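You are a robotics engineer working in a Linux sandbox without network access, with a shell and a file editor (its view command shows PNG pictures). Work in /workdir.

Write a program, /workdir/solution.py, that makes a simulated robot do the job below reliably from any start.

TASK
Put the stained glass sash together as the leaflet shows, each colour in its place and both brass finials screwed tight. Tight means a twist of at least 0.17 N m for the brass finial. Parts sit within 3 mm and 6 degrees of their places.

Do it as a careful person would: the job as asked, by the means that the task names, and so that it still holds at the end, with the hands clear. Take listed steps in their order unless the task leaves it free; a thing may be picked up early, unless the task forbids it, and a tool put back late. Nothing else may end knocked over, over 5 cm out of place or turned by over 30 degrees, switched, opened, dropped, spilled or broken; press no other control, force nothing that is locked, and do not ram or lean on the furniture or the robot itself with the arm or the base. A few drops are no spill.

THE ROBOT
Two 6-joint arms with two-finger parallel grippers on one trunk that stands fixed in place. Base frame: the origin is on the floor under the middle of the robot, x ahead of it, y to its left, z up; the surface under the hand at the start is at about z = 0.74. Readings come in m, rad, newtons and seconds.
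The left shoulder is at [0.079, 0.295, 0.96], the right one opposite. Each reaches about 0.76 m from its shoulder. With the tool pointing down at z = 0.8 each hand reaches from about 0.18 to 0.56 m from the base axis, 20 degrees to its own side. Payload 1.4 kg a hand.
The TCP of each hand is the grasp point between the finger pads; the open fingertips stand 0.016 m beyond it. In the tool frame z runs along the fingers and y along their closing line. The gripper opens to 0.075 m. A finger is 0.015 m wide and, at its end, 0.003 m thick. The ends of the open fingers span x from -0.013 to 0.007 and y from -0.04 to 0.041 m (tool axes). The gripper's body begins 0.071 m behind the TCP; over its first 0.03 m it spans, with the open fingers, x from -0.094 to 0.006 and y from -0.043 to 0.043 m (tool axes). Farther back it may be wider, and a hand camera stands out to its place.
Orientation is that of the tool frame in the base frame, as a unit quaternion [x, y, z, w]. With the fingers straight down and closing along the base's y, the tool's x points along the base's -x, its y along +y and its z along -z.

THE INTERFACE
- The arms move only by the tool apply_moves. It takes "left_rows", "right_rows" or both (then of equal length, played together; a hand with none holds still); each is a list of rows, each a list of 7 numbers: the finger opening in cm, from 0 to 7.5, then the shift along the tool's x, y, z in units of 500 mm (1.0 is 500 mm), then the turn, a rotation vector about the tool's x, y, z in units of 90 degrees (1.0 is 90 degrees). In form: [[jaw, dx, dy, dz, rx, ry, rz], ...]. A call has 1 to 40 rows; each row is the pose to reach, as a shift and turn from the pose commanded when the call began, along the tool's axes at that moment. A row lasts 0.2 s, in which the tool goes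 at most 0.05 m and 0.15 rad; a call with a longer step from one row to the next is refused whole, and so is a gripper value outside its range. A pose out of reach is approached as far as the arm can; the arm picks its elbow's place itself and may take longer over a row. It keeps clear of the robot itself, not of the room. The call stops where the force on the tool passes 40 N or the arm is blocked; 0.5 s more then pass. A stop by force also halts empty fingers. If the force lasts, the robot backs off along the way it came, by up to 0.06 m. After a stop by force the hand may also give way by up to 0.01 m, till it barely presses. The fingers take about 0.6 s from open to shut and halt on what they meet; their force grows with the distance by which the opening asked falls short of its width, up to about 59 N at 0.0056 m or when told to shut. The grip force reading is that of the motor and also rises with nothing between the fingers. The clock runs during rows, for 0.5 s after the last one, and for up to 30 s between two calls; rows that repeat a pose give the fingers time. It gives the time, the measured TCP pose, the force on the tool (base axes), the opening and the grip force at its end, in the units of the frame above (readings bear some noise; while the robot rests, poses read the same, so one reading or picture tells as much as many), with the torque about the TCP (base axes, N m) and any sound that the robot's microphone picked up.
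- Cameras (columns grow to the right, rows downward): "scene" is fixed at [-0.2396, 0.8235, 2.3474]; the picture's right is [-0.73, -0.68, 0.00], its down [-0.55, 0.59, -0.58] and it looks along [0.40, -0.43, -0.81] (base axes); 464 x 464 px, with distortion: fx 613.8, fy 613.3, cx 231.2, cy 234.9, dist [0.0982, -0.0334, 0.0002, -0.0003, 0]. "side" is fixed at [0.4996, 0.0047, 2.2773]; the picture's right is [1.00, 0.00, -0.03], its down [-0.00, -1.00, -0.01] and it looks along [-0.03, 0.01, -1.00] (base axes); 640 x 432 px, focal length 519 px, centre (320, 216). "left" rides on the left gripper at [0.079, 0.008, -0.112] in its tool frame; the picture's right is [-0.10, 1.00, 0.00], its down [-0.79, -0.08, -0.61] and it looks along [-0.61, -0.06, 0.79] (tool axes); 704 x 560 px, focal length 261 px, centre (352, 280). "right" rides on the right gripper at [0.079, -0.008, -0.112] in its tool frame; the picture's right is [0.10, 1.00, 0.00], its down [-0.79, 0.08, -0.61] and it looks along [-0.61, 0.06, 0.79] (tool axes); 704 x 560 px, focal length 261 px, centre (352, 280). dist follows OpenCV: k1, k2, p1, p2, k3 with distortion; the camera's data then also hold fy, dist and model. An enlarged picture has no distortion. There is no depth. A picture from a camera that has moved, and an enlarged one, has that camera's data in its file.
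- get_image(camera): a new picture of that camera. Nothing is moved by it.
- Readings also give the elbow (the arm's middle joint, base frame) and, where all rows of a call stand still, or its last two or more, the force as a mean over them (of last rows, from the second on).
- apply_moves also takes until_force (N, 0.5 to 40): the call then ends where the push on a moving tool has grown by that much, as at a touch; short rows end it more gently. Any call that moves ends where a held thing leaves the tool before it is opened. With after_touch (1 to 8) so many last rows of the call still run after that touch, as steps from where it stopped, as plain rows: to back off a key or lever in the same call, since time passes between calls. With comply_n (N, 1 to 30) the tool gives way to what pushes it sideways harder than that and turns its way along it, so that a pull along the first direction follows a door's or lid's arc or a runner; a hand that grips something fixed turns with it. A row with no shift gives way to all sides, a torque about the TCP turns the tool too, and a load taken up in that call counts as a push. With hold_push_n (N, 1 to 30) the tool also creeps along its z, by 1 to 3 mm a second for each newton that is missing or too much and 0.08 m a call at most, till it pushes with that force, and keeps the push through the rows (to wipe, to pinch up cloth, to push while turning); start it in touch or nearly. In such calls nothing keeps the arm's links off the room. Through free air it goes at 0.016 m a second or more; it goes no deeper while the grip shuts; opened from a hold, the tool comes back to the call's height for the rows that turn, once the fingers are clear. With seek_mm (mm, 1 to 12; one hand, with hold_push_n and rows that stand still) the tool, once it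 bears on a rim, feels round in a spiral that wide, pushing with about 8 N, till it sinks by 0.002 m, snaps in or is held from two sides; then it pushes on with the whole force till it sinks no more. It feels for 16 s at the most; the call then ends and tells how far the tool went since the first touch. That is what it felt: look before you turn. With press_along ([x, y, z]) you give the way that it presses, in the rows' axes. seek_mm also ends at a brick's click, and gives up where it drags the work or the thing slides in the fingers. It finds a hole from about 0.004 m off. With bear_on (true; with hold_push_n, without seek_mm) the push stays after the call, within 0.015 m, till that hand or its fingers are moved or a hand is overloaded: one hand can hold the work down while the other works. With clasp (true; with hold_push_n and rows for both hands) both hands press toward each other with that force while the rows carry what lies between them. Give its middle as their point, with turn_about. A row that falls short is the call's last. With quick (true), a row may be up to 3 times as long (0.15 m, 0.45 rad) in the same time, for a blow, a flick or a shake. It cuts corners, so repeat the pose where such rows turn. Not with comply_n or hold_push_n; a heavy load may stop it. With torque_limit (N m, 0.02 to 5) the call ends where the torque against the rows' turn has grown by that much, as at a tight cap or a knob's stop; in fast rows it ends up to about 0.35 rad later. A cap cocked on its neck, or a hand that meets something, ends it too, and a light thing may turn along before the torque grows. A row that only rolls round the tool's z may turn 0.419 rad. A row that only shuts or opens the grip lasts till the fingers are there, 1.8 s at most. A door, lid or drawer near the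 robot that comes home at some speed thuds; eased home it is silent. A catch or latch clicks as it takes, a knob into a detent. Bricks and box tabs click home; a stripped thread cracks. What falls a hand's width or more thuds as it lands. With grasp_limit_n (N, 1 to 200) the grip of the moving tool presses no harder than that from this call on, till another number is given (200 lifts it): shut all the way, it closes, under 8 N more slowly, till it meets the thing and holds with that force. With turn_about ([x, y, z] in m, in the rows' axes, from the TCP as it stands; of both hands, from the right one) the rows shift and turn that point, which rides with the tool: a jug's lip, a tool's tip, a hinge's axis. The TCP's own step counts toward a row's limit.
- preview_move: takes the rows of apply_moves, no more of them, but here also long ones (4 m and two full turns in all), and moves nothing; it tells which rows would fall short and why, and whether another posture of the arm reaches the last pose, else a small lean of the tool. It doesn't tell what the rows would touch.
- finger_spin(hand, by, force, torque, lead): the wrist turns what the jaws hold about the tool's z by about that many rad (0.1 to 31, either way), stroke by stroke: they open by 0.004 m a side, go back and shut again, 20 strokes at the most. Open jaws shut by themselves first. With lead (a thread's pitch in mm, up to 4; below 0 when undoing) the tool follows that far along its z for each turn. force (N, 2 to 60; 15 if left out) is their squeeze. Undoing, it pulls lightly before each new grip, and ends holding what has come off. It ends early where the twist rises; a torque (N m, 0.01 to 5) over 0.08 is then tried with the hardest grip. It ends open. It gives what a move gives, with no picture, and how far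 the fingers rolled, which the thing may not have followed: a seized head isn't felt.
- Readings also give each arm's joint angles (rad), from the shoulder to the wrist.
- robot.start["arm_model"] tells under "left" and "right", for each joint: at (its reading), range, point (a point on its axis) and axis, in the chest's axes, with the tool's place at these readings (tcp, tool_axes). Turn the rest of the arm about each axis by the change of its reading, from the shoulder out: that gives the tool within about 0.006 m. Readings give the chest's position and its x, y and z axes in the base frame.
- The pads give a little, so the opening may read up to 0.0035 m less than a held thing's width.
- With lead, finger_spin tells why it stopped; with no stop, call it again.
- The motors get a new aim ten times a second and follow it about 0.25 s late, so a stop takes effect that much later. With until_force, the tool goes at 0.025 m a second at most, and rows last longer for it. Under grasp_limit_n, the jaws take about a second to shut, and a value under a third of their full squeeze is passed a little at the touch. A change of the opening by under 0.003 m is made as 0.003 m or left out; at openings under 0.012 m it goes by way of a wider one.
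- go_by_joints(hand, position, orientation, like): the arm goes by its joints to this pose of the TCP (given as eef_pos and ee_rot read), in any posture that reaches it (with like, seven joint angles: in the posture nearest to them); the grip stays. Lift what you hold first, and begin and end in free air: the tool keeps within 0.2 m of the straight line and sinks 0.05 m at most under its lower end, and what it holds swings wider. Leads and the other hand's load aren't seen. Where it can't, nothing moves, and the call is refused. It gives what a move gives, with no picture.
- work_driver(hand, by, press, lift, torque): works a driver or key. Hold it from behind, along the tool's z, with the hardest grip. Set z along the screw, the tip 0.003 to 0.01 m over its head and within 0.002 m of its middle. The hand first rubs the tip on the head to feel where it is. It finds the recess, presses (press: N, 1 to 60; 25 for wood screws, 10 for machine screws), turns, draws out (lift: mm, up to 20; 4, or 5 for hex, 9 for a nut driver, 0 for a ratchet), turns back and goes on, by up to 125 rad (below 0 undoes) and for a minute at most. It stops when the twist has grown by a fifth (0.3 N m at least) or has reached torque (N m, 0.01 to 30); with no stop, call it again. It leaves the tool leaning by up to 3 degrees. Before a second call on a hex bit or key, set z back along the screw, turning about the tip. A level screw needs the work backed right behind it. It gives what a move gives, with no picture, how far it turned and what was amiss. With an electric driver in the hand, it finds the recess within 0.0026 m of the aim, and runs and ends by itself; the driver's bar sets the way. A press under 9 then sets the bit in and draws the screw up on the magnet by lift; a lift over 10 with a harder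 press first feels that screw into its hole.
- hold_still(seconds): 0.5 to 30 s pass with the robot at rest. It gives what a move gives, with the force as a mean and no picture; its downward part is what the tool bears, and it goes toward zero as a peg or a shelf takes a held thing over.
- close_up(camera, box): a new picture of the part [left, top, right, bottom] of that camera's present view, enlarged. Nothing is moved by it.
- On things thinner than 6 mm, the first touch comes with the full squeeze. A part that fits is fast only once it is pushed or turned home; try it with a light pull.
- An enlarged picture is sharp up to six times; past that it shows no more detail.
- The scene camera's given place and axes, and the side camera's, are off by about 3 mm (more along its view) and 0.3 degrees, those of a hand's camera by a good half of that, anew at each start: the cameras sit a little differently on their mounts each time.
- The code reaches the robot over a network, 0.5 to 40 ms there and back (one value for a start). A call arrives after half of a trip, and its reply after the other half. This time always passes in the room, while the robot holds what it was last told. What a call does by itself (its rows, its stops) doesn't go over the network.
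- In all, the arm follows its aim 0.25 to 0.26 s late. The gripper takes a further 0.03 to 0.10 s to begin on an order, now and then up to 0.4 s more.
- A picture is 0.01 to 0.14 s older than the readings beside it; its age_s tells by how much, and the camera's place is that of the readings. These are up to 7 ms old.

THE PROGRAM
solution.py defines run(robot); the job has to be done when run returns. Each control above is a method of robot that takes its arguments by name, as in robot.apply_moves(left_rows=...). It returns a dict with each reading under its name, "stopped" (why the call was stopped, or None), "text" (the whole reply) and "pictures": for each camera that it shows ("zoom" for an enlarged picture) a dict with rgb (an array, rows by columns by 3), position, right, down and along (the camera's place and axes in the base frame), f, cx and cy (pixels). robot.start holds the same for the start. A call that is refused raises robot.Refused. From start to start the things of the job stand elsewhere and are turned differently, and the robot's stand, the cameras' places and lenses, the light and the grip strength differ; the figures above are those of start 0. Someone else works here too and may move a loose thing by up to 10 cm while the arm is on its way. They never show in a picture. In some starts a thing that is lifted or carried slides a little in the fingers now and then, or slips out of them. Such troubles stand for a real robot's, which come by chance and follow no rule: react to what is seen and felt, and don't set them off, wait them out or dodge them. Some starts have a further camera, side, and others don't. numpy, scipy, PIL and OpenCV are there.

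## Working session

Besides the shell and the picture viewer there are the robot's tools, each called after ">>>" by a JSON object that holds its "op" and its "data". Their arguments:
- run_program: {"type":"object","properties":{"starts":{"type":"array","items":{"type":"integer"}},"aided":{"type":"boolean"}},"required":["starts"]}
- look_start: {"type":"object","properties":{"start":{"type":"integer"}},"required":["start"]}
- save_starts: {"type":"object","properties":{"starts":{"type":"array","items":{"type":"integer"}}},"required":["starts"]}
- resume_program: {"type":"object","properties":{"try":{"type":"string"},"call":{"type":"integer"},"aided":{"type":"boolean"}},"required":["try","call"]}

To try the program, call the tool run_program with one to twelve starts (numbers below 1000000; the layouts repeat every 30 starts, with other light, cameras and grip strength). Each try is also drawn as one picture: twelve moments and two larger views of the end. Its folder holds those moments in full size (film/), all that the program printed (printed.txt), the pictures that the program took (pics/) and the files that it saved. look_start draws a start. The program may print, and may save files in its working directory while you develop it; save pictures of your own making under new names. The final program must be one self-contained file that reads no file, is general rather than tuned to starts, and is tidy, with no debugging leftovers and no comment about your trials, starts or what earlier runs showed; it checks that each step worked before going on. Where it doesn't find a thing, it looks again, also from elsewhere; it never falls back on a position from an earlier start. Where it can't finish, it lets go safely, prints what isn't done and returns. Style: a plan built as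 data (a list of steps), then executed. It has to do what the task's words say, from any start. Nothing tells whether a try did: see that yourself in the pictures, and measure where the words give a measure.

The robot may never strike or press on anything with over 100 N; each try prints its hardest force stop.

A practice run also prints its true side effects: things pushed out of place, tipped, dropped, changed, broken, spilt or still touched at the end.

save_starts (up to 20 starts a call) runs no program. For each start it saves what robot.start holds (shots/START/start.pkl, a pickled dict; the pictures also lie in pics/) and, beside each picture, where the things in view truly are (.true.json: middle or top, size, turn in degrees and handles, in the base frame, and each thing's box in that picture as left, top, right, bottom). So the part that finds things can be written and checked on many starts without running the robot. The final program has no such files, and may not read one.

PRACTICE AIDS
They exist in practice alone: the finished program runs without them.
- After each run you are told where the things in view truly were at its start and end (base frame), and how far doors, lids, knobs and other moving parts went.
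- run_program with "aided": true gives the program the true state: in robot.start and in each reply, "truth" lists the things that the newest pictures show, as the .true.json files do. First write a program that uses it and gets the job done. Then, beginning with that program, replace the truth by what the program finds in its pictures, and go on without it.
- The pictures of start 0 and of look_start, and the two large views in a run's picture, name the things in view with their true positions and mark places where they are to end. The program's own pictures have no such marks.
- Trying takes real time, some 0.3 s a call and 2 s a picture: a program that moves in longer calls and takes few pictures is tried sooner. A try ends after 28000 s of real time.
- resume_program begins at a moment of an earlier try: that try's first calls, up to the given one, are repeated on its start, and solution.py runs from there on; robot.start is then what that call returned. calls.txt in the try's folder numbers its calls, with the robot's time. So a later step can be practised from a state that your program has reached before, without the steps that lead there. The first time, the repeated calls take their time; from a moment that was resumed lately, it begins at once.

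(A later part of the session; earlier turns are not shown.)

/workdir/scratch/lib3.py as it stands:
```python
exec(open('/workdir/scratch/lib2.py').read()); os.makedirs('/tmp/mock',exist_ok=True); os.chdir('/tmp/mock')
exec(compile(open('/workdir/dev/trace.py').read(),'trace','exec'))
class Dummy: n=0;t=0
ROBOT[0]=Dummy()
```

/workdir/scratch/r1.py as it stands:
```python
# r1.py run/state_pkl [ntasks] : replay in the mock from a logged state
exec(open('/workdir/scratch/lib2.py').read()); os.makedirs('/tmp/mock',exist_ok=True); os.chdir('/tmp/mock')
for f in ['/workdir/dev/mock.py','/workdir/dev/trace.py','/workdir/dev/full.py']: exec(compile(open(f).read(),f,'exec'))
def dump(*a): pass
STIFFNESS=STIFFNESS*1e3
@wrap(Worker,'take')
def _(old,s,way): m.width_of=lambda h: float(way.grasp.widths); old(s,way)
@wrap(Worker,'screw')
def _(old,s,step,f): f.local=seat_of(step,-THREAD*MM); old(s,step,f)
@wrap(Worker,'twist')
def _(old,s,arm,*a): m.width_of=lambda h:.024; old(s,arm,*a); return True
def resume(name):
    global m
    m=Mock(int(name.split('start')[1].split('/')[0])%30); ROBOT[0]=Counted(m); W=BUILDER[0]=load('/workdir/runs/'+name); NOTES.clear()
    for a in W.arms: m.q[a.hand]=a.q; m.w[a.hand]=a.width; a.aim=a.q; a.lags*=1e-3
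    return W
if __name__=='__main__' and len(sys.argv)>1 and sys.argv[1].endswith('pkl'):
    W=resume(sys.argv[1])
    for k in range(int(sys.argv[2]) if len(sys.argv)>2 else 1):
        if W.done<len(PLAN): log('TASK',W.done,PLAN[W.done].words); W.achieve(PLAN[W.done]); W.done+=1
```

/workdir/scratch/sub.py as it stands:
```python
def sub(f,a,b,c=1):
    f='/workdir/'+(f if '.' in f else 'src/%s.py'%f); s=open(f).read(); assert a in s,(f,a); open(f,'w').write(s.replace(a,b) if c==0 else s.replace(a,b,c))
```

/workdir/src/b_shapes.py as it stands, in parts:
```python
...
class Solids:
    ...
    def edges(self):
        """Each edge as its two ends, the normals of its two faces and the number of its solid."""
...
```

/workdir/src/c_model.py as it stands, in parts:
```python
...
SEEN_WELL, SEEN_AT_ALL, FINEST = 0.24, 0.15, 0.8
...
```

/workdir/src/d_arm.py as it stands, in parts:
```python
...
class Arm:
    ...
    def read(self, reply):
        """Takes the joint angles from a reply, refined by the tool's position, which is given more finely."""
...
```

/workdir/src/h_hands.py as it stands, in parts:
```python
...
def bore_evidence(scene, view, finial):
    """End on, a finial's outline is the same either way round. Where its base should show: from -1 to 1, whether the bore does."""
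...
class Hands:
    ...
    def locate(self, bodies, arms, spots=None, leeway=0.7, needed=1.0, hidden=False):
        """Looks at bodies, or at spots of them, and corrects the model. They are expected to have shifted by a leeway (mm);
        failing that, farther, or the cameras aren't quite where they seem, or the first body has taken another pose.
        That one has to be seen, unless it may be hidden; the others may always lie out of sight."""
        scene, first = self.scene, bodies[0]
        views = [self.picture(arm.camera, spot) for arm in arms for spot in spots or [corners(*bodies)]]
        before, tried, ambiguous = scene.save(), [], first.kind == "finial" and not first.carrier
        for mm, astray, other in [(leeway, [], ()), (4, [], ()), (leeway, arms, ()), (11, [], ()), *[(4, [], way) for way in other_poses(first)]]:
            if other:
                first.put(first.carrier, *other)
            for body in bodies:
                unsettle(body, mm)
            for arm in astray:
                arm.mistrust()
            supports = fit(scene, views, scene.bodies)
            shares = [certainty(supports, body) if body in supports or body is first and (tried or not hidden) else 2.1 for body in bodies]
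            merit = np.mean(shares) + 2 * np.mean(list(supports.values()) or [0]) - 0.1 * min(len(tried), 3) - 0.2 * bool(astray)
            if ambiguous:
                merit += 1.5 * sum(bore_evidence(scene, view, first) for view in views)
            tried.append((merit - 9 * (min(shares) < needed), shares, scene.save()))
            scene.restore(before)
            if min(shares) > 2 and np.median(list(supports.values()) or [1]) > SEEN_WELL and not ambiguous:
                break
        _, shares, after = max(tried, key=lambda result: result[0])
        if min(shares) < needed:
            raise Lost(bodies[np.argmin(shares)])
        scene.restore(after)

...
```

```bash
cd /workdir && cat src/c_model.py src/j_survey.py && cat scratch/reloc.py
```

```text
# ---------------------------------------------------------------------------------------------------------------------
# The model: bodies whose poses hang on each other, and the filter that holds the corrections to these poses.

class Filter:
    def __init__(self):
        self.mean, self.covariance = np.zeros(0), np.zeros((0, 0))

    def extend(self, sigma):
        """Adds unknowns with these standard deviations and gives their places."""
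        size, more = len(self.mean), len(sigma)
        self.mean, self.covariance = np.pad(self.mean, (0, more)), np.pad(self.covariance, (0, more))
        self.fade(slice(size, size + more), 0, np.diag(np.square(sigma)))
        return slice(size, size + more)

    def fade(self, places, keep, noise):
        """Keeps that share of some unknowns, and adds noise to them."""
        self.mean[places] *= keep
        self.covariance[places] *= keep
        self.covariance[:, places] *= keep
        self.covariance[places, places] += noise


def doubt(shifts, turns):
    """The standard deviations of a twist, from mm and degrees."""
    return np.r_[np.broadcast_to(shifts, 3) * MM, np.broadcast_to(turns, 3) * DEG]


class Body:
    """A part or a camera. Its pose is held relative to what carries it: the table (None), another body or a hand."""

    def __init__(self, filter_, kind, carrier, local, sigma):
        self.filter, self.kind, self.carrier, self.local, self.places = filter_, kind, carrier, local, filter_.extend(sigma)

    def __str__(self):
        return self.kind

    @property
    def shape(self):
        return SHAPES[self.kind]

    def relative(self):
        return self.local @ as_pose(self.filter.mean[self.places])

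    def pose(self):
        return self.carrier.pose() @ self.relative() if self.carrier else self.relative()

    def centre(self):
        return apply(self.pose(), [self.shape.centre])[0]

    def jacobian(self):
        """The twist of the body for a change of each unknown."""
        J = self.carrier.jacobian() if self.carrier else np.zeros((6, len(self.filter.mean)))
        J[:, self.places] += adjoint(self.carrier.pose() @ self.local if self.carrier else self.local)
        return J

    def put(self, carrier, local, sigma=np.zeros(6)):
        """Starts afresh from a new pose."""
        self.carrier, self.local = carrier, local
        self.filter.fade(self.places, 0, np.diag(np.square(sigma)))

    def loosen(self, sigma, pivot=None):
        """Allows that the body has moved, by a twist about its centre or about a pose given in its axes."""
        spread = adjoint(as_pose(self.filter.mean[self.places]) @ (shift(self.shape.centre) if pivot is None else pivot)) * sigma
        self.filter.fade(self.places, 1, spread @ spread.T)

    def jog(self, slide, yaw):
        """Allows that the body has slid and turned on the table, by about so many mm and degrees."""
        self.loosen(doubt([slide, slide, 0.02], [0.01, 0.01, yaw]), inverse(self.pose()) @ shift(self.centre()))

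    def rides_on(self, other):
        return self is other or isinstance(self.carrier, Body) and self.carrier.rides_on(other)


# ---------------------------------------------------------------------------------------------------------------------
# Seeing: the edges of the bodies are looked for near where the model has them, from coarse to fine.

SEEN_WELL, SEEN_AT_ALL, FINEST = 0.24, 0.15, 0.8


class View:
    def __init__(self, picture, camera):
        self.camera, self.f, self.rgb = camera, picture["f"], np.ascontiguousarray(picture["rgb"])
        self.middle, self.size = np.array([picture["cx"], picture["cy"]]) - 0.5, np.array(self.rgb.shape[1::-1])

    def project(self, points):
        """Pixels and depths of points of the room."""
        local = apply(inverse(self.camera.pose()), points)
        return local[..., :2] / np.maximum(local[..., 2:], 1e-3) * self.f + self.middle, local[..., 2]

    def shows(self, pixels, depths):
        return (depths > 0.03) & np.all((pixels > 4) & (pixels < self.size - 5), axis=-1)

    def rays(self, pixels):
        return np.column_stack([(pixels - self.middle) / self.f, np.ones(len(pixels))]) @ self.camera.pose()[:3, :3].T


class Camera(Body):
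    def __init__(self, filter_, name, arm, picture, sigma):
        T = pose(picture["position"], Rotation.from_matrix(np.column_stack([picture[k] for k in ("right", "down", "along")])))
        super().__init__(filter_, name, arm, inverse(chain(name, arm.q)[6]) @ T if arm else T, sigma)
        self.whole, self.table_colour = View(picture, self), None


def ball_hits(origin, rays, balls):
    """Where each ray first meets one of the balls, as a multiple of the ray."""
    centres, length = balls[:, :3] - origin, np.linalg.norm(rays, axis=1, keepdims=True)
    ahead = rays @ centres.T / length
    inside = balls[:, 3] ** 2 - np.sum(centres ** 2, axis=1) + ahead ** 2
    return np.where((inside > 0) & (ahead > 0), ahead - np.sqrt(np.abs(inside)), np.inf).min(axis=1) / length[:, 0]


class Outline:
    """The edges of one body that one view should show, and the changes of colour found across them."""

    def __init__(self, view, body, scene, plain):
        self.view, self.body = view, body
        shape, T, C = body.shape, body.pose(), view.camera.pose()
        points = apply(T, shape.points)
        pixels, depths = view.project(points)
        sight = shape.points - apply(inverse(T), [C[:3, 3]])
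        front1, front2 = (np.sum(normals * sight, axis=1) < 0 for normals in (shape.normals1, shape.normals2))
        chosen = np.flatnonzero(view.shows(pixels, depths) & np.where(shape.rounded, front1 != front2, front1 | front2))
        if len(chosen):
            pitch = shape.spacing * view.f / np.median(depths[chosen])
            chosen = chosen[::max(1, int(4 / pitch), len(chosen) // 900)]
        rays = points[chosen] - C[:3, 3]
        chosen = chosen[scene.cast(view.camera, rays)[0] > 1 - 0.7 * MM / np.linalg.norm(rays, axis=1)]
        tangents = view.project(points[chosen] + 0.1 * MM * shape.tangents[chosen] @ T[:3, :3].T)[0] - pixels[chosen]
        usable = np.linalg.norm(tangents, axis=1) * depths[chosen] / view.f > 0.03 * MM
        normals = unit(tangents) @ [[0, 1], [-1, 0]]
        before, after = (scene.cast(view.camera, view.rays(pixels[chosen] + s * normals))[1] for s in (-2, 2))
        change = COLOURS[after] - COLOURS[before]
        change -= change.mean(axis=1, keepdims=True)
        signed = (np.linalg.norm(change, axis=1) > 35) & (before != UNKNOWN) & (after != UNKNOWN) & (shape.materials[chosen] < STEEL)
        hole = (shape.materials[chosen] == HOLE) & (shape.material == WOOD)
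        inward = view.project(points[chosen] + 0.1 * MM * shape.normals2[chosen] @ T[:3, :3].T)[0] - pixels[chosen]
        change[hole] = np.sign(np.sum(inward * normals, axis=1))[hole, None] * (COLOURS[HOLE] - COLOURS[WOOD])
        signed |= hole
        usable &= signed | plain
        chosen, self.normals, self.change, self.signed = (a[usable] for a in (chosen, normals, unit(change), signed))
        self.pixels, self.scale = pixels[chosen], view.f / depths[chosen]
        self.edges = np.unique(shape.edge_numbers[chosen], return_inverse=True)[1]
        slope = -np.sum(self.normals * (self.pixels - view.middle), axis=1) / view.f
        push = np.column_stack([self.normals, slope]) * self.scale[:, None] @ C[:3, :3].T @ T[:3, :3]
        self.rows = np.hstack([push, np.cross(shape.points[chosen], push)])
        self.jacobian = adjoint(inverse(T)) @ (body.jacobian() - view.camera.jacobian())

    def spread(self):
        """By how many pixels the edges may lie off."""
        covariance = self.jacobian @ self.body.filter.covariance @ self.jacobian.T
        return np.sqrt(np.percentile(np.sum(self.rows @ covariance * self.rows, axis=1), 80))

    def probe(self, sigma):
        """Finds the three strongest changes of colour across each edge point."""
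        steps = np.arange(-int(2 * sigma) - 4, int(2 * sigma) + 5)
        profile = 0.0
        for aside in (-2, 0, 2):
            at = (self.pixels + aside * self.normals @ [[0, 1], [-1, 0]])[:, None] + steps[:, None] * self.normals[:, None]
            profile += cv2.remap(self.view.rgb, at.astype(np.float32), None, cv2.INTER_LINEAR, None, cv2.BORDER_REPLICATE) / 3
        slope = profile[:, 2:] - profile[:, :-2]
        score = np.where(self.signed[:, None], np.einsum("nsc,nc->ns", slope, self.change), np.linalg.norm(slope, axis=2) / 2)
        a, b, c = score[:, :-2], score[:, 1:-1], score[:, 2:]
        offsets = steps[2:-2] + np.clip((a - c) / np.minimum(a - 2 * b + c, -1e-6) / 2, -0.5, 0.5)
        strengths = np.where((b > a) & (b >= c) & (b > 3), b * b / (b * b + 144), 0)
        best = np.argsort(-strengths, axis=1)[:, :3]
        self.offsets, self.strengths = np.take_along_axis(offsets, best, 1), np.take_along_axis(strengths, best, 1)
        self.sigma = sigma

    def evidence(self, twist):
        """What the edges near a twist of the body say of it, as information matrix and vector; each edge may be biased."""
        likely = self.strengths * np.exp(-((self.offsets - (self.rows @ twist)[:, None]) / self.sigma) ** 2 / 2)
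        total = likely.sum(axis=1)
        offsets, self.weights = np.sum(likely * self.offsets, axis=1) / (total + 1e-9), total / (total + 0.3)
        weights = self.weights / self.sigma ** 2 / 2
        table = np.column_stack([self.rows, offsets])
        sums = np.stack([np.bincount(self.edges, weights * column) for column in table.T], axis=1)
        bias = (self.body.shape.doubt * self.scale.mean()) ** 2 + (0.3 * self.sigma) ** 2
        joint = table.T * weights @ table - sums.T / (np.bincount(self.edges, weights) + 1 / bias) @ sums
        return joint[:6, :6], joint[:6, 6]

    def coverage(self):
        """How well the edges that were found, and all of them, fix each direction; those between colours count the most."""
        ways = unit(self.rows[:, :3])
        weighted = ways.T * np.where(self.signed, 1, 0.2)
        return np.array([weighted * self.weights @ ways, weighted @ ways])


def support(coverage):
    """The share of the edges that were found, in the direction for which it is least."""
    found, expected = coverage
    floor = (0.01 * np.trace(expected) + 2) * np.eye(3)
    return np.linalg.eigvals(np.linalg.solve(expected + floor, found + floor * np.trace(found) / np.trace(expected))).real.min()


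def certainty(supports, body):
    """From 1 on, a body counts as seen. Brass mirrors the wood and the fingers near it, and so shows fewer edges there."""
    return supports.get(body, 0) / (SEEN_AT_ALL if body.kind == "finial" and body.carrier else SEEN_WELL)


def fit(scene, views, bodies, within=np.inf):
    """Corrects the model by the edges of these bodies in these views; tells for each body in sight how well it fits."""
    state, prior = scene.filter, scene.filter.mean.copy()
    sigmas = {}
    for view, body in itertools.product(views, [body for body in bodies if body.kind != "leaflet"]):
        outline = Outline(view, body, scene, True)
        if len(outline.rows) >= 12:
            sigmas[view, body] = np.clip(min(1.3 * outline.spread(), within * outline.scale.mean()), 2 * FINEST, 30)
    supports = {}
    while sigmas:
        outlines = [Outline(view, body, scene, sigma < 4) for (view, body), sigma in sigmas.items()]
        outlines = [outline for outline in outlines if len(outline.rows) >= 8]
        for outline in outlines:
            outline.probe(sigmas[outline.view, outline.body])
        last = max(sigmas.values()) <= FINEST
        twists = [np.zeros(6)] * len(outlines)
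        start = state.mean.copy()
        for round_ in range(6):
            found = [outline.evidence(twist) for outline, twist in zip(outlines, twists)]
            if last and round_ == 4:
                supports = {body: support(sum(outline.coverage() for outline in outlines if outline.body is body))
                            for body in {outline.body for outline in outlines}}
                found = [pair for pair, outline in zip(found, outlines) if supports[outline.body] > SEEN_AT_ALL]
                outlines = [outline for outline in outlines if supports[outline.body] > SEEN_AT_ALL]
            if not outlines:
                state.mean, gain = prior.copy(), None
                break
            H = np.vstack([outline.jacobian for outline in outlines])
            A, b = block_diag(*[matrix for matrix, _ in found]), np.concatenate([vector for _, vector in found])
            HP = H @ state.covariance
            gain = np.linalg.solve(np.eye(len(b)) + HP @ H.T @ A, HP).T
            state.mean = prior + gain @ (b - A @ H @ (prior - start))
            twists = (H @ (state.mean - start)).reshape(-1, 6)
        if last:
            if gain is not None:
                covariance = state.covariance - gain @ A @ HP
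                state.covariance = (covariance + covariance.T) / 2
            break
        sigmas = {pair: max(FINEST, 0.5 * sigma) for pair, sigma in sigmas.items()}
    return supports


# ---------------------------------------------------------------------------------------------------------------------
# Finding the things on the table.

THINGS = ["frame", "rack", "rack", "block", "head rail"] + 3 * ["cross bar"] + 2 * ["finial"]
LOOKOUTS = np.array([[0.1, -0.3, 1.7, 1.5, np.pi / 2, 0], [0.6, 0, 1.45, 1.5, np.pi / 2, 0], [-0.1, 0.45, 1, 1.5, np.pi / 2, -0.5],
                     [-0.75, 0.3, 1.1, 1.5, np.pi / 2, -0.9], [0.9, 0.4, 1.05, 1.5, np.pi / 2, -0.5],
                     [-0.3, 0.5, 0.95, 1.5, np.pi / 2, 0.6], [0.3, 0.5, 0.95, 1.5, np.pi / 2, 0.4],
                     [-0.35, 0.05, 1.35, 1.5, np.pi / 2, -0.2]])
LIKELY, PROVEN = 0.35, 0.38


class Surveyor(Hands):
    def __init__(self, robot):
        super().__init__(robot)
        self.groups, self.missing, self.marks, self.random = [], [], [], np.random.default_rng(0)
        for kind in THINGS:
            base = Body(self.scene.filter, kind, None, np.eye(4), doubt(0, 0))
            self.groups.append([base] + [Body(self.scene.filter, name, base, local, doubt([1, 0.4, 0.2], [1.2, 0.4, 1]))
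                                         for name, local in CONTENTS.get(kind, [])])
        self.blank, self.lookouts = self.scene.save(), LOOKOUTS

    def lose(self, body):
        """Takes a body out of the scene, with all that it carries, to be searched for."""
        group = [body] + [other for other in self.scene.bodies if other.carrier is body]
        self.scene.bodies = [other for other in self.scene.bodies if other not in group]
        self.missing.append(group)

    def overview(self, arm):
        """A whole view from a hand's camera, fitted to the known bodies, and the materials of its pixels; None if it doesn't fit."""
        view, before = self.picture(arm.camera), self.scene.save()
        if arm.camera.table_colour is None:
            arm.camera.table_colour = table_colour(view)
        supports = fit(self.scene, [view], self.scene.bodies)
        if supports and np.median(list(supports.values())) < PROVEN:
            self.scene.restore(before)
            return view, None
        labels = materials_in(view)
        self.marks.append(at_points(view, labels, SPOTS, UNKNOWN))
        trusted = np.array(self.marks[min(2, len(self.marks) // 3):])
        self.scene.table = ConvexHull(largest_patch((trusted == TABLE).any(axis=0))[:, :2]).equations
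        return view, labels

    def prove(self, template, view, T, fallen):
        """Looks closely at a likely pose, and adds the group to the scene, lying as fits best, if its edges are there."""
        def tried(guess, sigma):
            base.put(None, guess, sigma)
            base.jog(60, 12)
            for pane in group[1:] if kind == "rack" else []:
                pane.kind = glass_of(close, labels, pane.pose())
            scene.bodies += group
            supports = fit(scene, [view, close], group, within=min(0.012, template.radius / 12))
            result = min(supports.get(base, 0), np.mean([supports.get(body, 0) for body in group])), scene.save()
            scene.restore(before)
            return result

        scene, group, base, kind, before = self.scene, template.group, template.group[0], template.group[0].kind, self.scene.save()
        if not in_sight(scene, view, apply(T, np.vstack([points for _, points in template.inner]))):
            return False
        close = self.picture(view.camera, apply(T, template.corners))
        labels, rests = materials_in(close), RESTS[kind] if fallen and kind in RESTS else [template.rest]
        if template.radius < 0.05:
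            guesses = [at_rest(kind, Template(group, rest).refined(scene, close, labels, T) @ rest) for rest in rests]
        else:
            guesses = [at_rest(kind, T @ turn(Z, yaw) @ template.rest) for yaw in (0, np.pi)[:1 + (kind == "upright")]]
        results = [tried(guess, doubt(0, 0)) for guess in guesses]
        if fallen and kind in RESTS and max(share for share, _ in results) < PROVEN + 0.1:
            results += [tried(T, doubt(8, 6)) for guess in guesses for T in leaning(kind, guess, view.camera.pose()[:3, 3])]
        share, after = max(results, key=lambda result: result[0])
        if share > PROVEN:
            scene.restore(after)
        if share > PROVEN and kind == "finial":
            with contextlib.suppress(Lost):
                self.locate([base], [view.camera.carrier])
        return share > PROVEN

    def look_for_missing(self, arm, fallen):
        """Searches a hand's view for what is missing; what has fallen may lie in any way."""
        view, labels = self.overview(arm)
        absent = set()
        for group in list(self.missing) if labels is not None else []:
            kind = group[0].kind
            for rest in RESTS.get(kind, [np.eye(4)])[:None if fallen else 1] if kind not in absent else []:
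                template = Template(group, rest)
                found = template.search(self.scene, view, labels) if template.radius > 0.05 or self.scene.bodies else []
                if any(score > LIKELY and self.prove(template, view, T, fallen) for score, T in found):
                    self.missing.remove(group)
                    break
            else:
                absent.add(kind)

    def look_round(self, least, fallen):
        """Looks from one place after another till nothing is missing."""
        for number, (posture, arm) in enumerate(itertools.product(self.lookouts, self.arms)):
            if number >= least and not self.missing:
                return
            self.travel(arm, posture)
            self.look_for_missing(arm, fallen)
        if self.missing:
            self.lookouts = LOOKOUTS + self.random.uniform(-1, 1, LOOKOUTS.shape) * [0.2, 0.05, 0.1, 0, 0.15, 0.5]
            raise Trouble("not found: " + ", ".join(group[0].kind for group in self.missing))

    def survey(self):
        """Finds the table, the things on it and the leaflet's stand, which hides a patch of the table."""
        self.scene.restore(self.blank)
        self.missing, self.marks, self.scene.table = list(self.groups), [], None
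        self.look_round(8, False)
        marks = np.array(self.marks[2:])
        patch = largest_patch((marks == PAPER).any(axis=0) & (marks != TABLE).all(axis=0) & (self.scene.inside_table(SPOTS) > 0))
        if len(patch) > 50:
            hull = ConvexHull(patch[:, :2])
            front = np.argmin(np.ptp(patch[hull.simplices, 1], axis=1) * hull.equations[:, 0])
            yaw = np.arctan2(hull.equations[front, 0], -hull.equations[front, 1])
            T = shift(patch[hull.simplices[front, 0]]) @ turn(Z, yaw)
            x, y, _ = apply(inverse(T), patch).T
            self.scene.add("leaflet", None, T @ shift((x[y < 0.04].min() + x[y < 0.04].max()) / 2 * X), doubt(0, 0))
# reloc.py run:call ... : repeats a saved look with the present locate()
exec(open('/workdir/scratch/crop.py').read().split("if __name__")[0])
ims=[]
for a in sys.argv[1:]:
    r,n=a.split(':'); sc,saved,bodies,views=load('/workdir/runs/%s/loc_%04d.pkl'%(r if '_' in r else '031_start'+r,int(n))); sc.restore(saved)
    H=Hands.__new__(Hands); H.scene=sc; H.arms=sc.arms; it=iter(views); H.picture=lambda *a,**k: next(it); eyes=[v.camera.carrier for v in views]
    dump=lambda *a: None; t=time.process_time()
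    try: H.locate(bodies,eyes,[None],leeway=1.5)
    except Lost: pass
    print(a,'%.1fs'%(time.process_time()-t),bodies[0].pose()[:3,2])
    for v in views: im=crop(sc,v,bodies[0]); cv2.putText(im,a,(3,14),0,.5,(0,255,255)); ims.append(im)
sheet(ims,5,'/tmp/m.png')
```

```bash
cd /workdir && cat scratch/sub.py && python - <<'EOF'
exec(open('scratch/sub.py').read())
sub('h_hands','''            if ambiguous:
                merit += 1.5 * sum(bore_evidence(scene, view, first) for view in views)
''','''            if ambiguous:
                evidence = sum(bore_evidence(scene, view, first) for view in views)
                merit, shares[0] = merit + 1.5 * evidence, shares[0] * (evidence > -0.7)
''')
sub('c_model','''    """From 1 on, a body counts as seen. Brass mirrors the wood and the fingers near it, and so shows fewer edges there."""
    return supports.get(body, 0) / (SEEN_AT_ALL if body.kind == "finial" and body.carrier else SEEN_WELL)''','''    """From 1 on, a body counts as seen. Brass mirrors what is near it, and so shows fewer edges."""
    return supports.get(body, 0) / (SEEN_WELL if body.kind != "finial" else SEEN_AT_ALL if body.carrier else 0.8 * SEEN_WELL)''')
EOF
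ls runs/031_start*/loc_* | head -50; cat scratch/crop.py | head -30; grep -n "reloc" ~/.bash_history 2>/dev/null | tail -3
```

```text
def sub(f,a,b,c=1):
    f='/workdir/'+(f if '.' in f else 'src/%s.py'%f); s=open(f).read(); assert a in s,(f,a); open(f,'w').write(s.replace(a,b) if c==0 else s.replace(a,b,c))
runs/031_start135/loc_0040.pkl
runs/031_start135/loc_0042.pkl
runs/031_start135/loc_0044.pkl
runs/031_start135/loc_0046.pkl
runs/031_start135/loc_0048.pkl
runs/031_start135/loc_0050.pkl
runs/031_start135/loc_0062.pkl
runs/031_start135/loc_0064.pkl
runs/031_start135/loc_0066.pkl
runs/031_start135/loc_0071.pkl
runs/031_start135/loc_0077.pkl
runs/031_start135/loc_0079.pkl
runs/031_start135/loc_0081.pkl
runs/031_start135/loc_0083.pkl
runs/031_start135/loc_0085.pkl
runs/031_start135/loc_0088.pkl
runs/031_start135/loc_0090.pkl
runs/031_start135/loc_0095.pkl
runs/031_start135/loc_0101.pkl
runs/031_start135/loc_0103.pkl
runs/031_start135/loc_0105.pkl
runs/031_start135/loc_0107.pkl
runs/031_start135/loc_0109.pkl
runs/031_start135/loc_0111.pkl
runs/031_start135/loc_0113.pkl
runs/031_start135/loc_0123.pkl
runs/031_start135/loc_0125.pkl
runs/031_start135/loc_0127.pkl
runs/031_start135/loc_0136.pkl
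runs/031_start135/loc_0142.pkl
runs/031_start135/loc_0144.pkl
runs/031_start135/loc_0146.pkl
runs/031_start135/loc_0148.pkl
runs/031_start135/loc_0150.pkl
runs/031_start135/loc_0153.pkl
runs/031_start135/loc_0155.pkl
runs/031_start135/loc_0168.pkl
runs/031_start169/loc_0042.pkl
runs/031_start169/loc_0044.pkl
runs/031_start169/loc_0046.pkl
runs/031_start169/loc_0048.pkl
runs/031_start169/loc_0050.pkl
runs/031_start169/loc_0052.pkl
runs/031_start169/loc_0062.pkl
runs/031_start169/loc_0065.pkl
runs/031_start169/loc_0067.pkl
runs/031_start169/loc_0072.pkl
runs/031_start169/loc_0078.pkl
runs/031_start169/loc_0080.pkl
runs/031_start169/loc_0082.pkl
# crop.py out cols loc_pkls... : overlay crops round the first body
exec(open('/workdir/scratch/lib3.py').read())
def crop(sc,v,b,size=250,raw=False):
    im=(np.clip(255*(v.rgb/255)**0.8,0,255).astype(np.uint8) if raw else overlay(sc,v,None,[b]))[...,::-1]; p,d=v.project(b.centre()[None]); r=int(1.5*b.shape.radius*v.f/d[0])
    return cv2.resize(cv2.getRectSubPix(np.ascontiguousarray(im),(2*r,2*r),tuple(map(float,p[0]))),(size,size),interpolation=cv2.INTER_AREA)
def sheet(ims,cols,out):
    while len(ims)%cols: ims.append(ims[0]*0)
    cv2.imwrite(out,np.vstack([np.hstack(ims[i:i+cols]) for i in range(0,len(ims),cols)]))
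if __name__=='__main__' and len(sys.argv)>3:
    ims=[]
    for a in sys.argv[3:]:
        r,n=a.split(':'); sc,saved,bodies,views=load('/workdir/runs/%s/loc_%04d.pkl'%(r if '_' in r else '031_start'+r,int(n)))
        for v in views: im=crop(sc,v,bodies[0]); cv2.putText(im,a,(3,14),0,.5,(0,255,255)); ims.append(im)
    sheet(ims,int(sys.argv[2]),sys.argv[1])
```

```bash
cd /workdir && cat dev/mock.py scratch/st.py scratch/sts.sh dev/build.sh
```

```text
class Mock:
    class Refused(Exception): pass
    def __init__(s,n):
        s.start=pickle.load(open(f'/workdir/shots/{n}/start.pkl','rb')); s.start['truth']=things(n)
        s.q={h:np.delete(s.start[h+'_joint angles'],2) for h in SIDE}; s.w={h:.075 for h in SIDE}; s.calls=0; s.rows=0; s.pics=0; s.width_of=lambda h:0.02
    def reply(s,**k):
        s.calls+=1; r=dict(stopped=None,text='',t=0,**k)
        for h in SIDE:
            r[h+'_joint angles']=np.insert(s.q[h],2,0).tolist(); r[h+'_eef_pos']=chain(h,s.q[h])[6,:3,3].tolist(); r[h+'_grip_width']=s.w[h]
            r[h+'_gripper_force']=0; r[h+'_mean force']=r[h+'_wrist_force']=r[h+'_wrist_torque']=[0,0,0]
        return r
    def apply_moves(s,left_rows=None,right_rows=None,**k):
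        for h,rows in (('left',left_rows),('right',right_rows)):
            if rows is None: continue
            assert 1<=len(rows)<=40; T0=chain(h,s.q[h])[6]; P=T0; s.rows+=len(rows)
            for r in rows:
                assert 0<=r[0]<=7.5
                T=T0@as_pose(np.array(r[1:])*np.repeat([.5,np.pi/2],3)); d=as_twist(inverse(P)@T); P=T
                d=d/(3 if k.get("quick") else 1); assert np.linalg.norm(d[:3])<=.05 and (np.linalg.norm(d[3:])<=.15 or np.linalg.norm(d[3:5])<1e-3 and abs(d[5])<.419),d
            s.q[h]=joints_for(h,T); assert not np.isnan(s.q[h]).any(); s.w[h]=r[0]/100 if r[0]>0 else s.width_of(h)
        return s.reply()
    def go_by_joints(s,hand,position,orientation,like): s.q[hand]=joints_for(hand,pose(position,Rotation.from_quat(orientation))); return s.reply()
    def hold_still(s,seconds): return s.reply()
    def finger_spin(s,**k): r=s.reply(); r['stopped']='tight'; return r
    def get_image(s,camera): s.pics+=1; return s.reply(pictures={camera:s.start['pictures'][camera]})
    def close_up(s,camera,box): s.pics+=1; return s.reply(pictures={'zoom':s.start['pictures'][camera]})
def fit(scene,views,bodies,**k): return {b:.6 for b in bodies}
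def overlay(*a,**k): pass
FRICTION*=1e-3
# st.py mode seeds : planner stress test in the mock. mode: r (real layout seed%30) | s (synthetic), + d (drop small) p (drop pane) u (drop upright)
import sys; MODE,SEEDS=sys.argv[1],sys.argv[2:]; sys.argv=sys.argv[:1]
exec(open('/workdir/scratch/r1.py').read()); os.makedirs('/workdir/scratch/st',exist_ok=True)
CAL=np.load('/workdir/scratch/calib.npy'); LAY=[]
for n in range(30):
    sc=Scene(Stub(n)); from_truth(sc,things(n)); LAY.append(sc)
def flat(kind,T): return apply(T,SHAPES[kind].skin)[:,:2]
def reach(T): return min(np.linalg.norm(T[:2,3]-arm_base(h)[:2]) for h in SIDE)
def survey(s):
    rg=np.random.default_rng(SEED); sc=s.scene; from_truth(sc,things(SEED%30))
    if 's' in MODE:
        loose=sorted([b for b in sc.bodies if not b.carrier],key=lambda b:['frame','rack','block','head rail','cross bar','finial'].index(b.kind))
        while True:
            placed=[]
            for b in loose:
                for _ in range(60):
                    c=[o for o in LAY[rg.integers(30)].all(b.kind) if b.kind!='rack' or o.pose()[1,3]*b.pose()[1,3]>0]; T=c[rg.integers(len(c))].pose()
                    small=b.kind in('cross bar','finial'); T=shift([*T[:2,3]+rg.normal(0,.02 if small else .008,2),0])@turn(Z,rg.uniform(-3.2,3.2) if small else rg.normal(0,.06))@shift([*-T[:2,3],0])@T
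                    p=flat(b.kind,T)
                    if reach(T)<.69 and p[:,0].min()>.21 and all(cdist(p,o).min()>.018 and (b.kind=='frame' or np.linalg.norm(p.mean(0)-o.mean(0))>.05) for o in placed): placed.append(p); b.local=T; break
                else: break
            else: break
    for a,c in zip(s.arms,CAL[rg.integers(len(CAL),size=2),[0,1]]): sc.filter.mean[a.places]=c
    sc.table=ConvexHull(grid((.19,1.0),(-.68,.68))).equations
    s.missing=[]; s.frame=s.planner.frame=sc.all('frame')[0]
    for a in s.arms: s.travel(a,REST)
    s.rg=rg; s.todrop=None
    if 'd' in MODE: s.todrop=(rg.choice(['finial','cross bar','head rail']),rg.integers(2))
    if 'p' in MODE: s.todrop=('pane',rg.integers(6))
    if 'u' in MODE: s.todrop=('upright',rg.integers(2))
PLAN[0]=PLAN[0]._replace(action=survey)
@wrap(Hands,'travel')
def _(old,s,arm,goal,**k):
    b=s.scene.held(arm); q0=arm.q; old(s,arm,goal,**k)
    if b and getattr(s,'todrop',None) and s.todrop[0] in b.kind:
        if s.todrop[1]: s.todrop=(s.todrop[0],s.todrop[1]-1); return
        s.todrop=None; rg=s.rg; rests=RESTS[b.kind]; st=s.scene.poses([b])
        for i in range(500):
            P=(arm.links(q0+rg.uniform(0,.8)*(arm.q-q0))[6]@b.relative())[:2,3]+rg.normal(0,.02+i*3e-4,2)
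            T=at_rest(b.kind,shift([*P,0])@turn(Z,rg.uniform(-3.2,3.2))@rests[rg.integers(len(rests)) if rg.uniform()<.6 else 0])
            if gaps(apply(T,b.shape.skin)[None],0,st)[0]>.001 and flat(b.kind,T)[:,0].min()>.2: break
        b.put(None,T); b.jog(1,1); s.whereabouts.pop(b); arm.burden=[]; arm.grip(.03); log('DROPPED',b,xy(T),T[2,:3]); raise Trouble('dropped '+b.kind)
def dump(obj,name):
    if name.startswith('fail'): Pk(open('/workdir/scratch/st/%s%d_fail%d.pkl'%(MODE,SEED,len(NOTES)),'wb')).dump(obj)
    elif obj.done==1: Pk(open('/workdir/scratch/st/%s%d_start.pkl'%(MODE,SEED),'wb')).dump(obj)
ATTEMPTS=4; _p=_print
for SEED in (s for a in SEEDS for s in (range(*map(int,a.split(':'))) if ':' in a else [int(a)])):
    LOG=open('/workdir/scratch/st/%s%d.log'%(MODE,SEED),'w'); m=Mock(SEED%30); NOTES.clear(); t=time.process_time(); _print=lambda *a,**k: k and _p(*a,**k); run(m)
    _p(MODE,SEED,'OK' if BUILDER[0].done==len(PLAN) else 'FAIL@%d'%BUILDER[0].done,m.calls,'%.0fs'%(time.process_time()-t),[n.split(':',1)[-1][:45] for n in NOTES[:3]],flush=True)
cat $* | sort -k1,1 -k2,2n | awk '$3!="OK" || ($6!="[]" && !($6~/dropped/ && $0!~/,/)) {print; next} {n++; t+=$5} END {print n" clean, mean cpu",t/(n+1e-9)}' | cut -c1-190 | tail -25
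#!/bin/sh
# usage: build.sh [extra files]  -> solution.py
cd /workdir; if [ $# -eq 0 ]; then cat src/[a-z]_*.py > solution.py; else cat src/[a-z]_*.py dev/devlib.py "$@" > solution.py; fi; python -m py_compile solution.py
```

```bash
cd /workdir && export OMP_NUM_THREADS=1 && (python scratch/st.py r 0:15 > /tmp/o1 2>&1 &) ; cd /workdir; ls runs/031_start190/loc_* | xargs -n1 basename | tr '\n' ' '; python scratch/reloc.py 190:56 183:46 2>&1 | tail -5
```

```text
loc_0056.pkl loc_0058.pkl loc_0060.pkl loc_0062.pkl loc_0064.pkl loc_0066.pkl loc_0076.pkl loc_0079.pkl loc_0081.pkl loc_0087.pkl loc_0093.pkl loc_0095.pkl loc_0096.pkl loc_0097.pkl loc_0100.pkl loc_0102.pkl loc_0107.pkl loc_0112.pkl loc_0114.pkl loc_0116.pkl loc_0118.pkl loc_0120.pkl loc_0123.pkl loc_0125.pkl loc_0135.pkl loc_0137.pkl loc_0139.pkl loc_0147.pkl loc_0153.pkl loc_0155.pkl loc_0156.pkl loc_0157.pkl loc_0160.pkl loc_0162.pkl loc_0170.pkl loc_0176.pkl [0 0s w2]   look r finial 0.23/0.24/0.07/0.12/0.34/0.14/0.06 d[-0.  -1.   1.3 -0.   0.   0. ]
190:56 2.1s [-0.7  -0.72 -0.  ]
[0 0s w4]   look r finial 0.22/0.22/0.22/0.07/0.32/0.09/0.08 d[-0.   0.4  0.1 -0.7  0.  -0. ]
183:46 1.9s [-0.68 -0.74 -0.  ]
```

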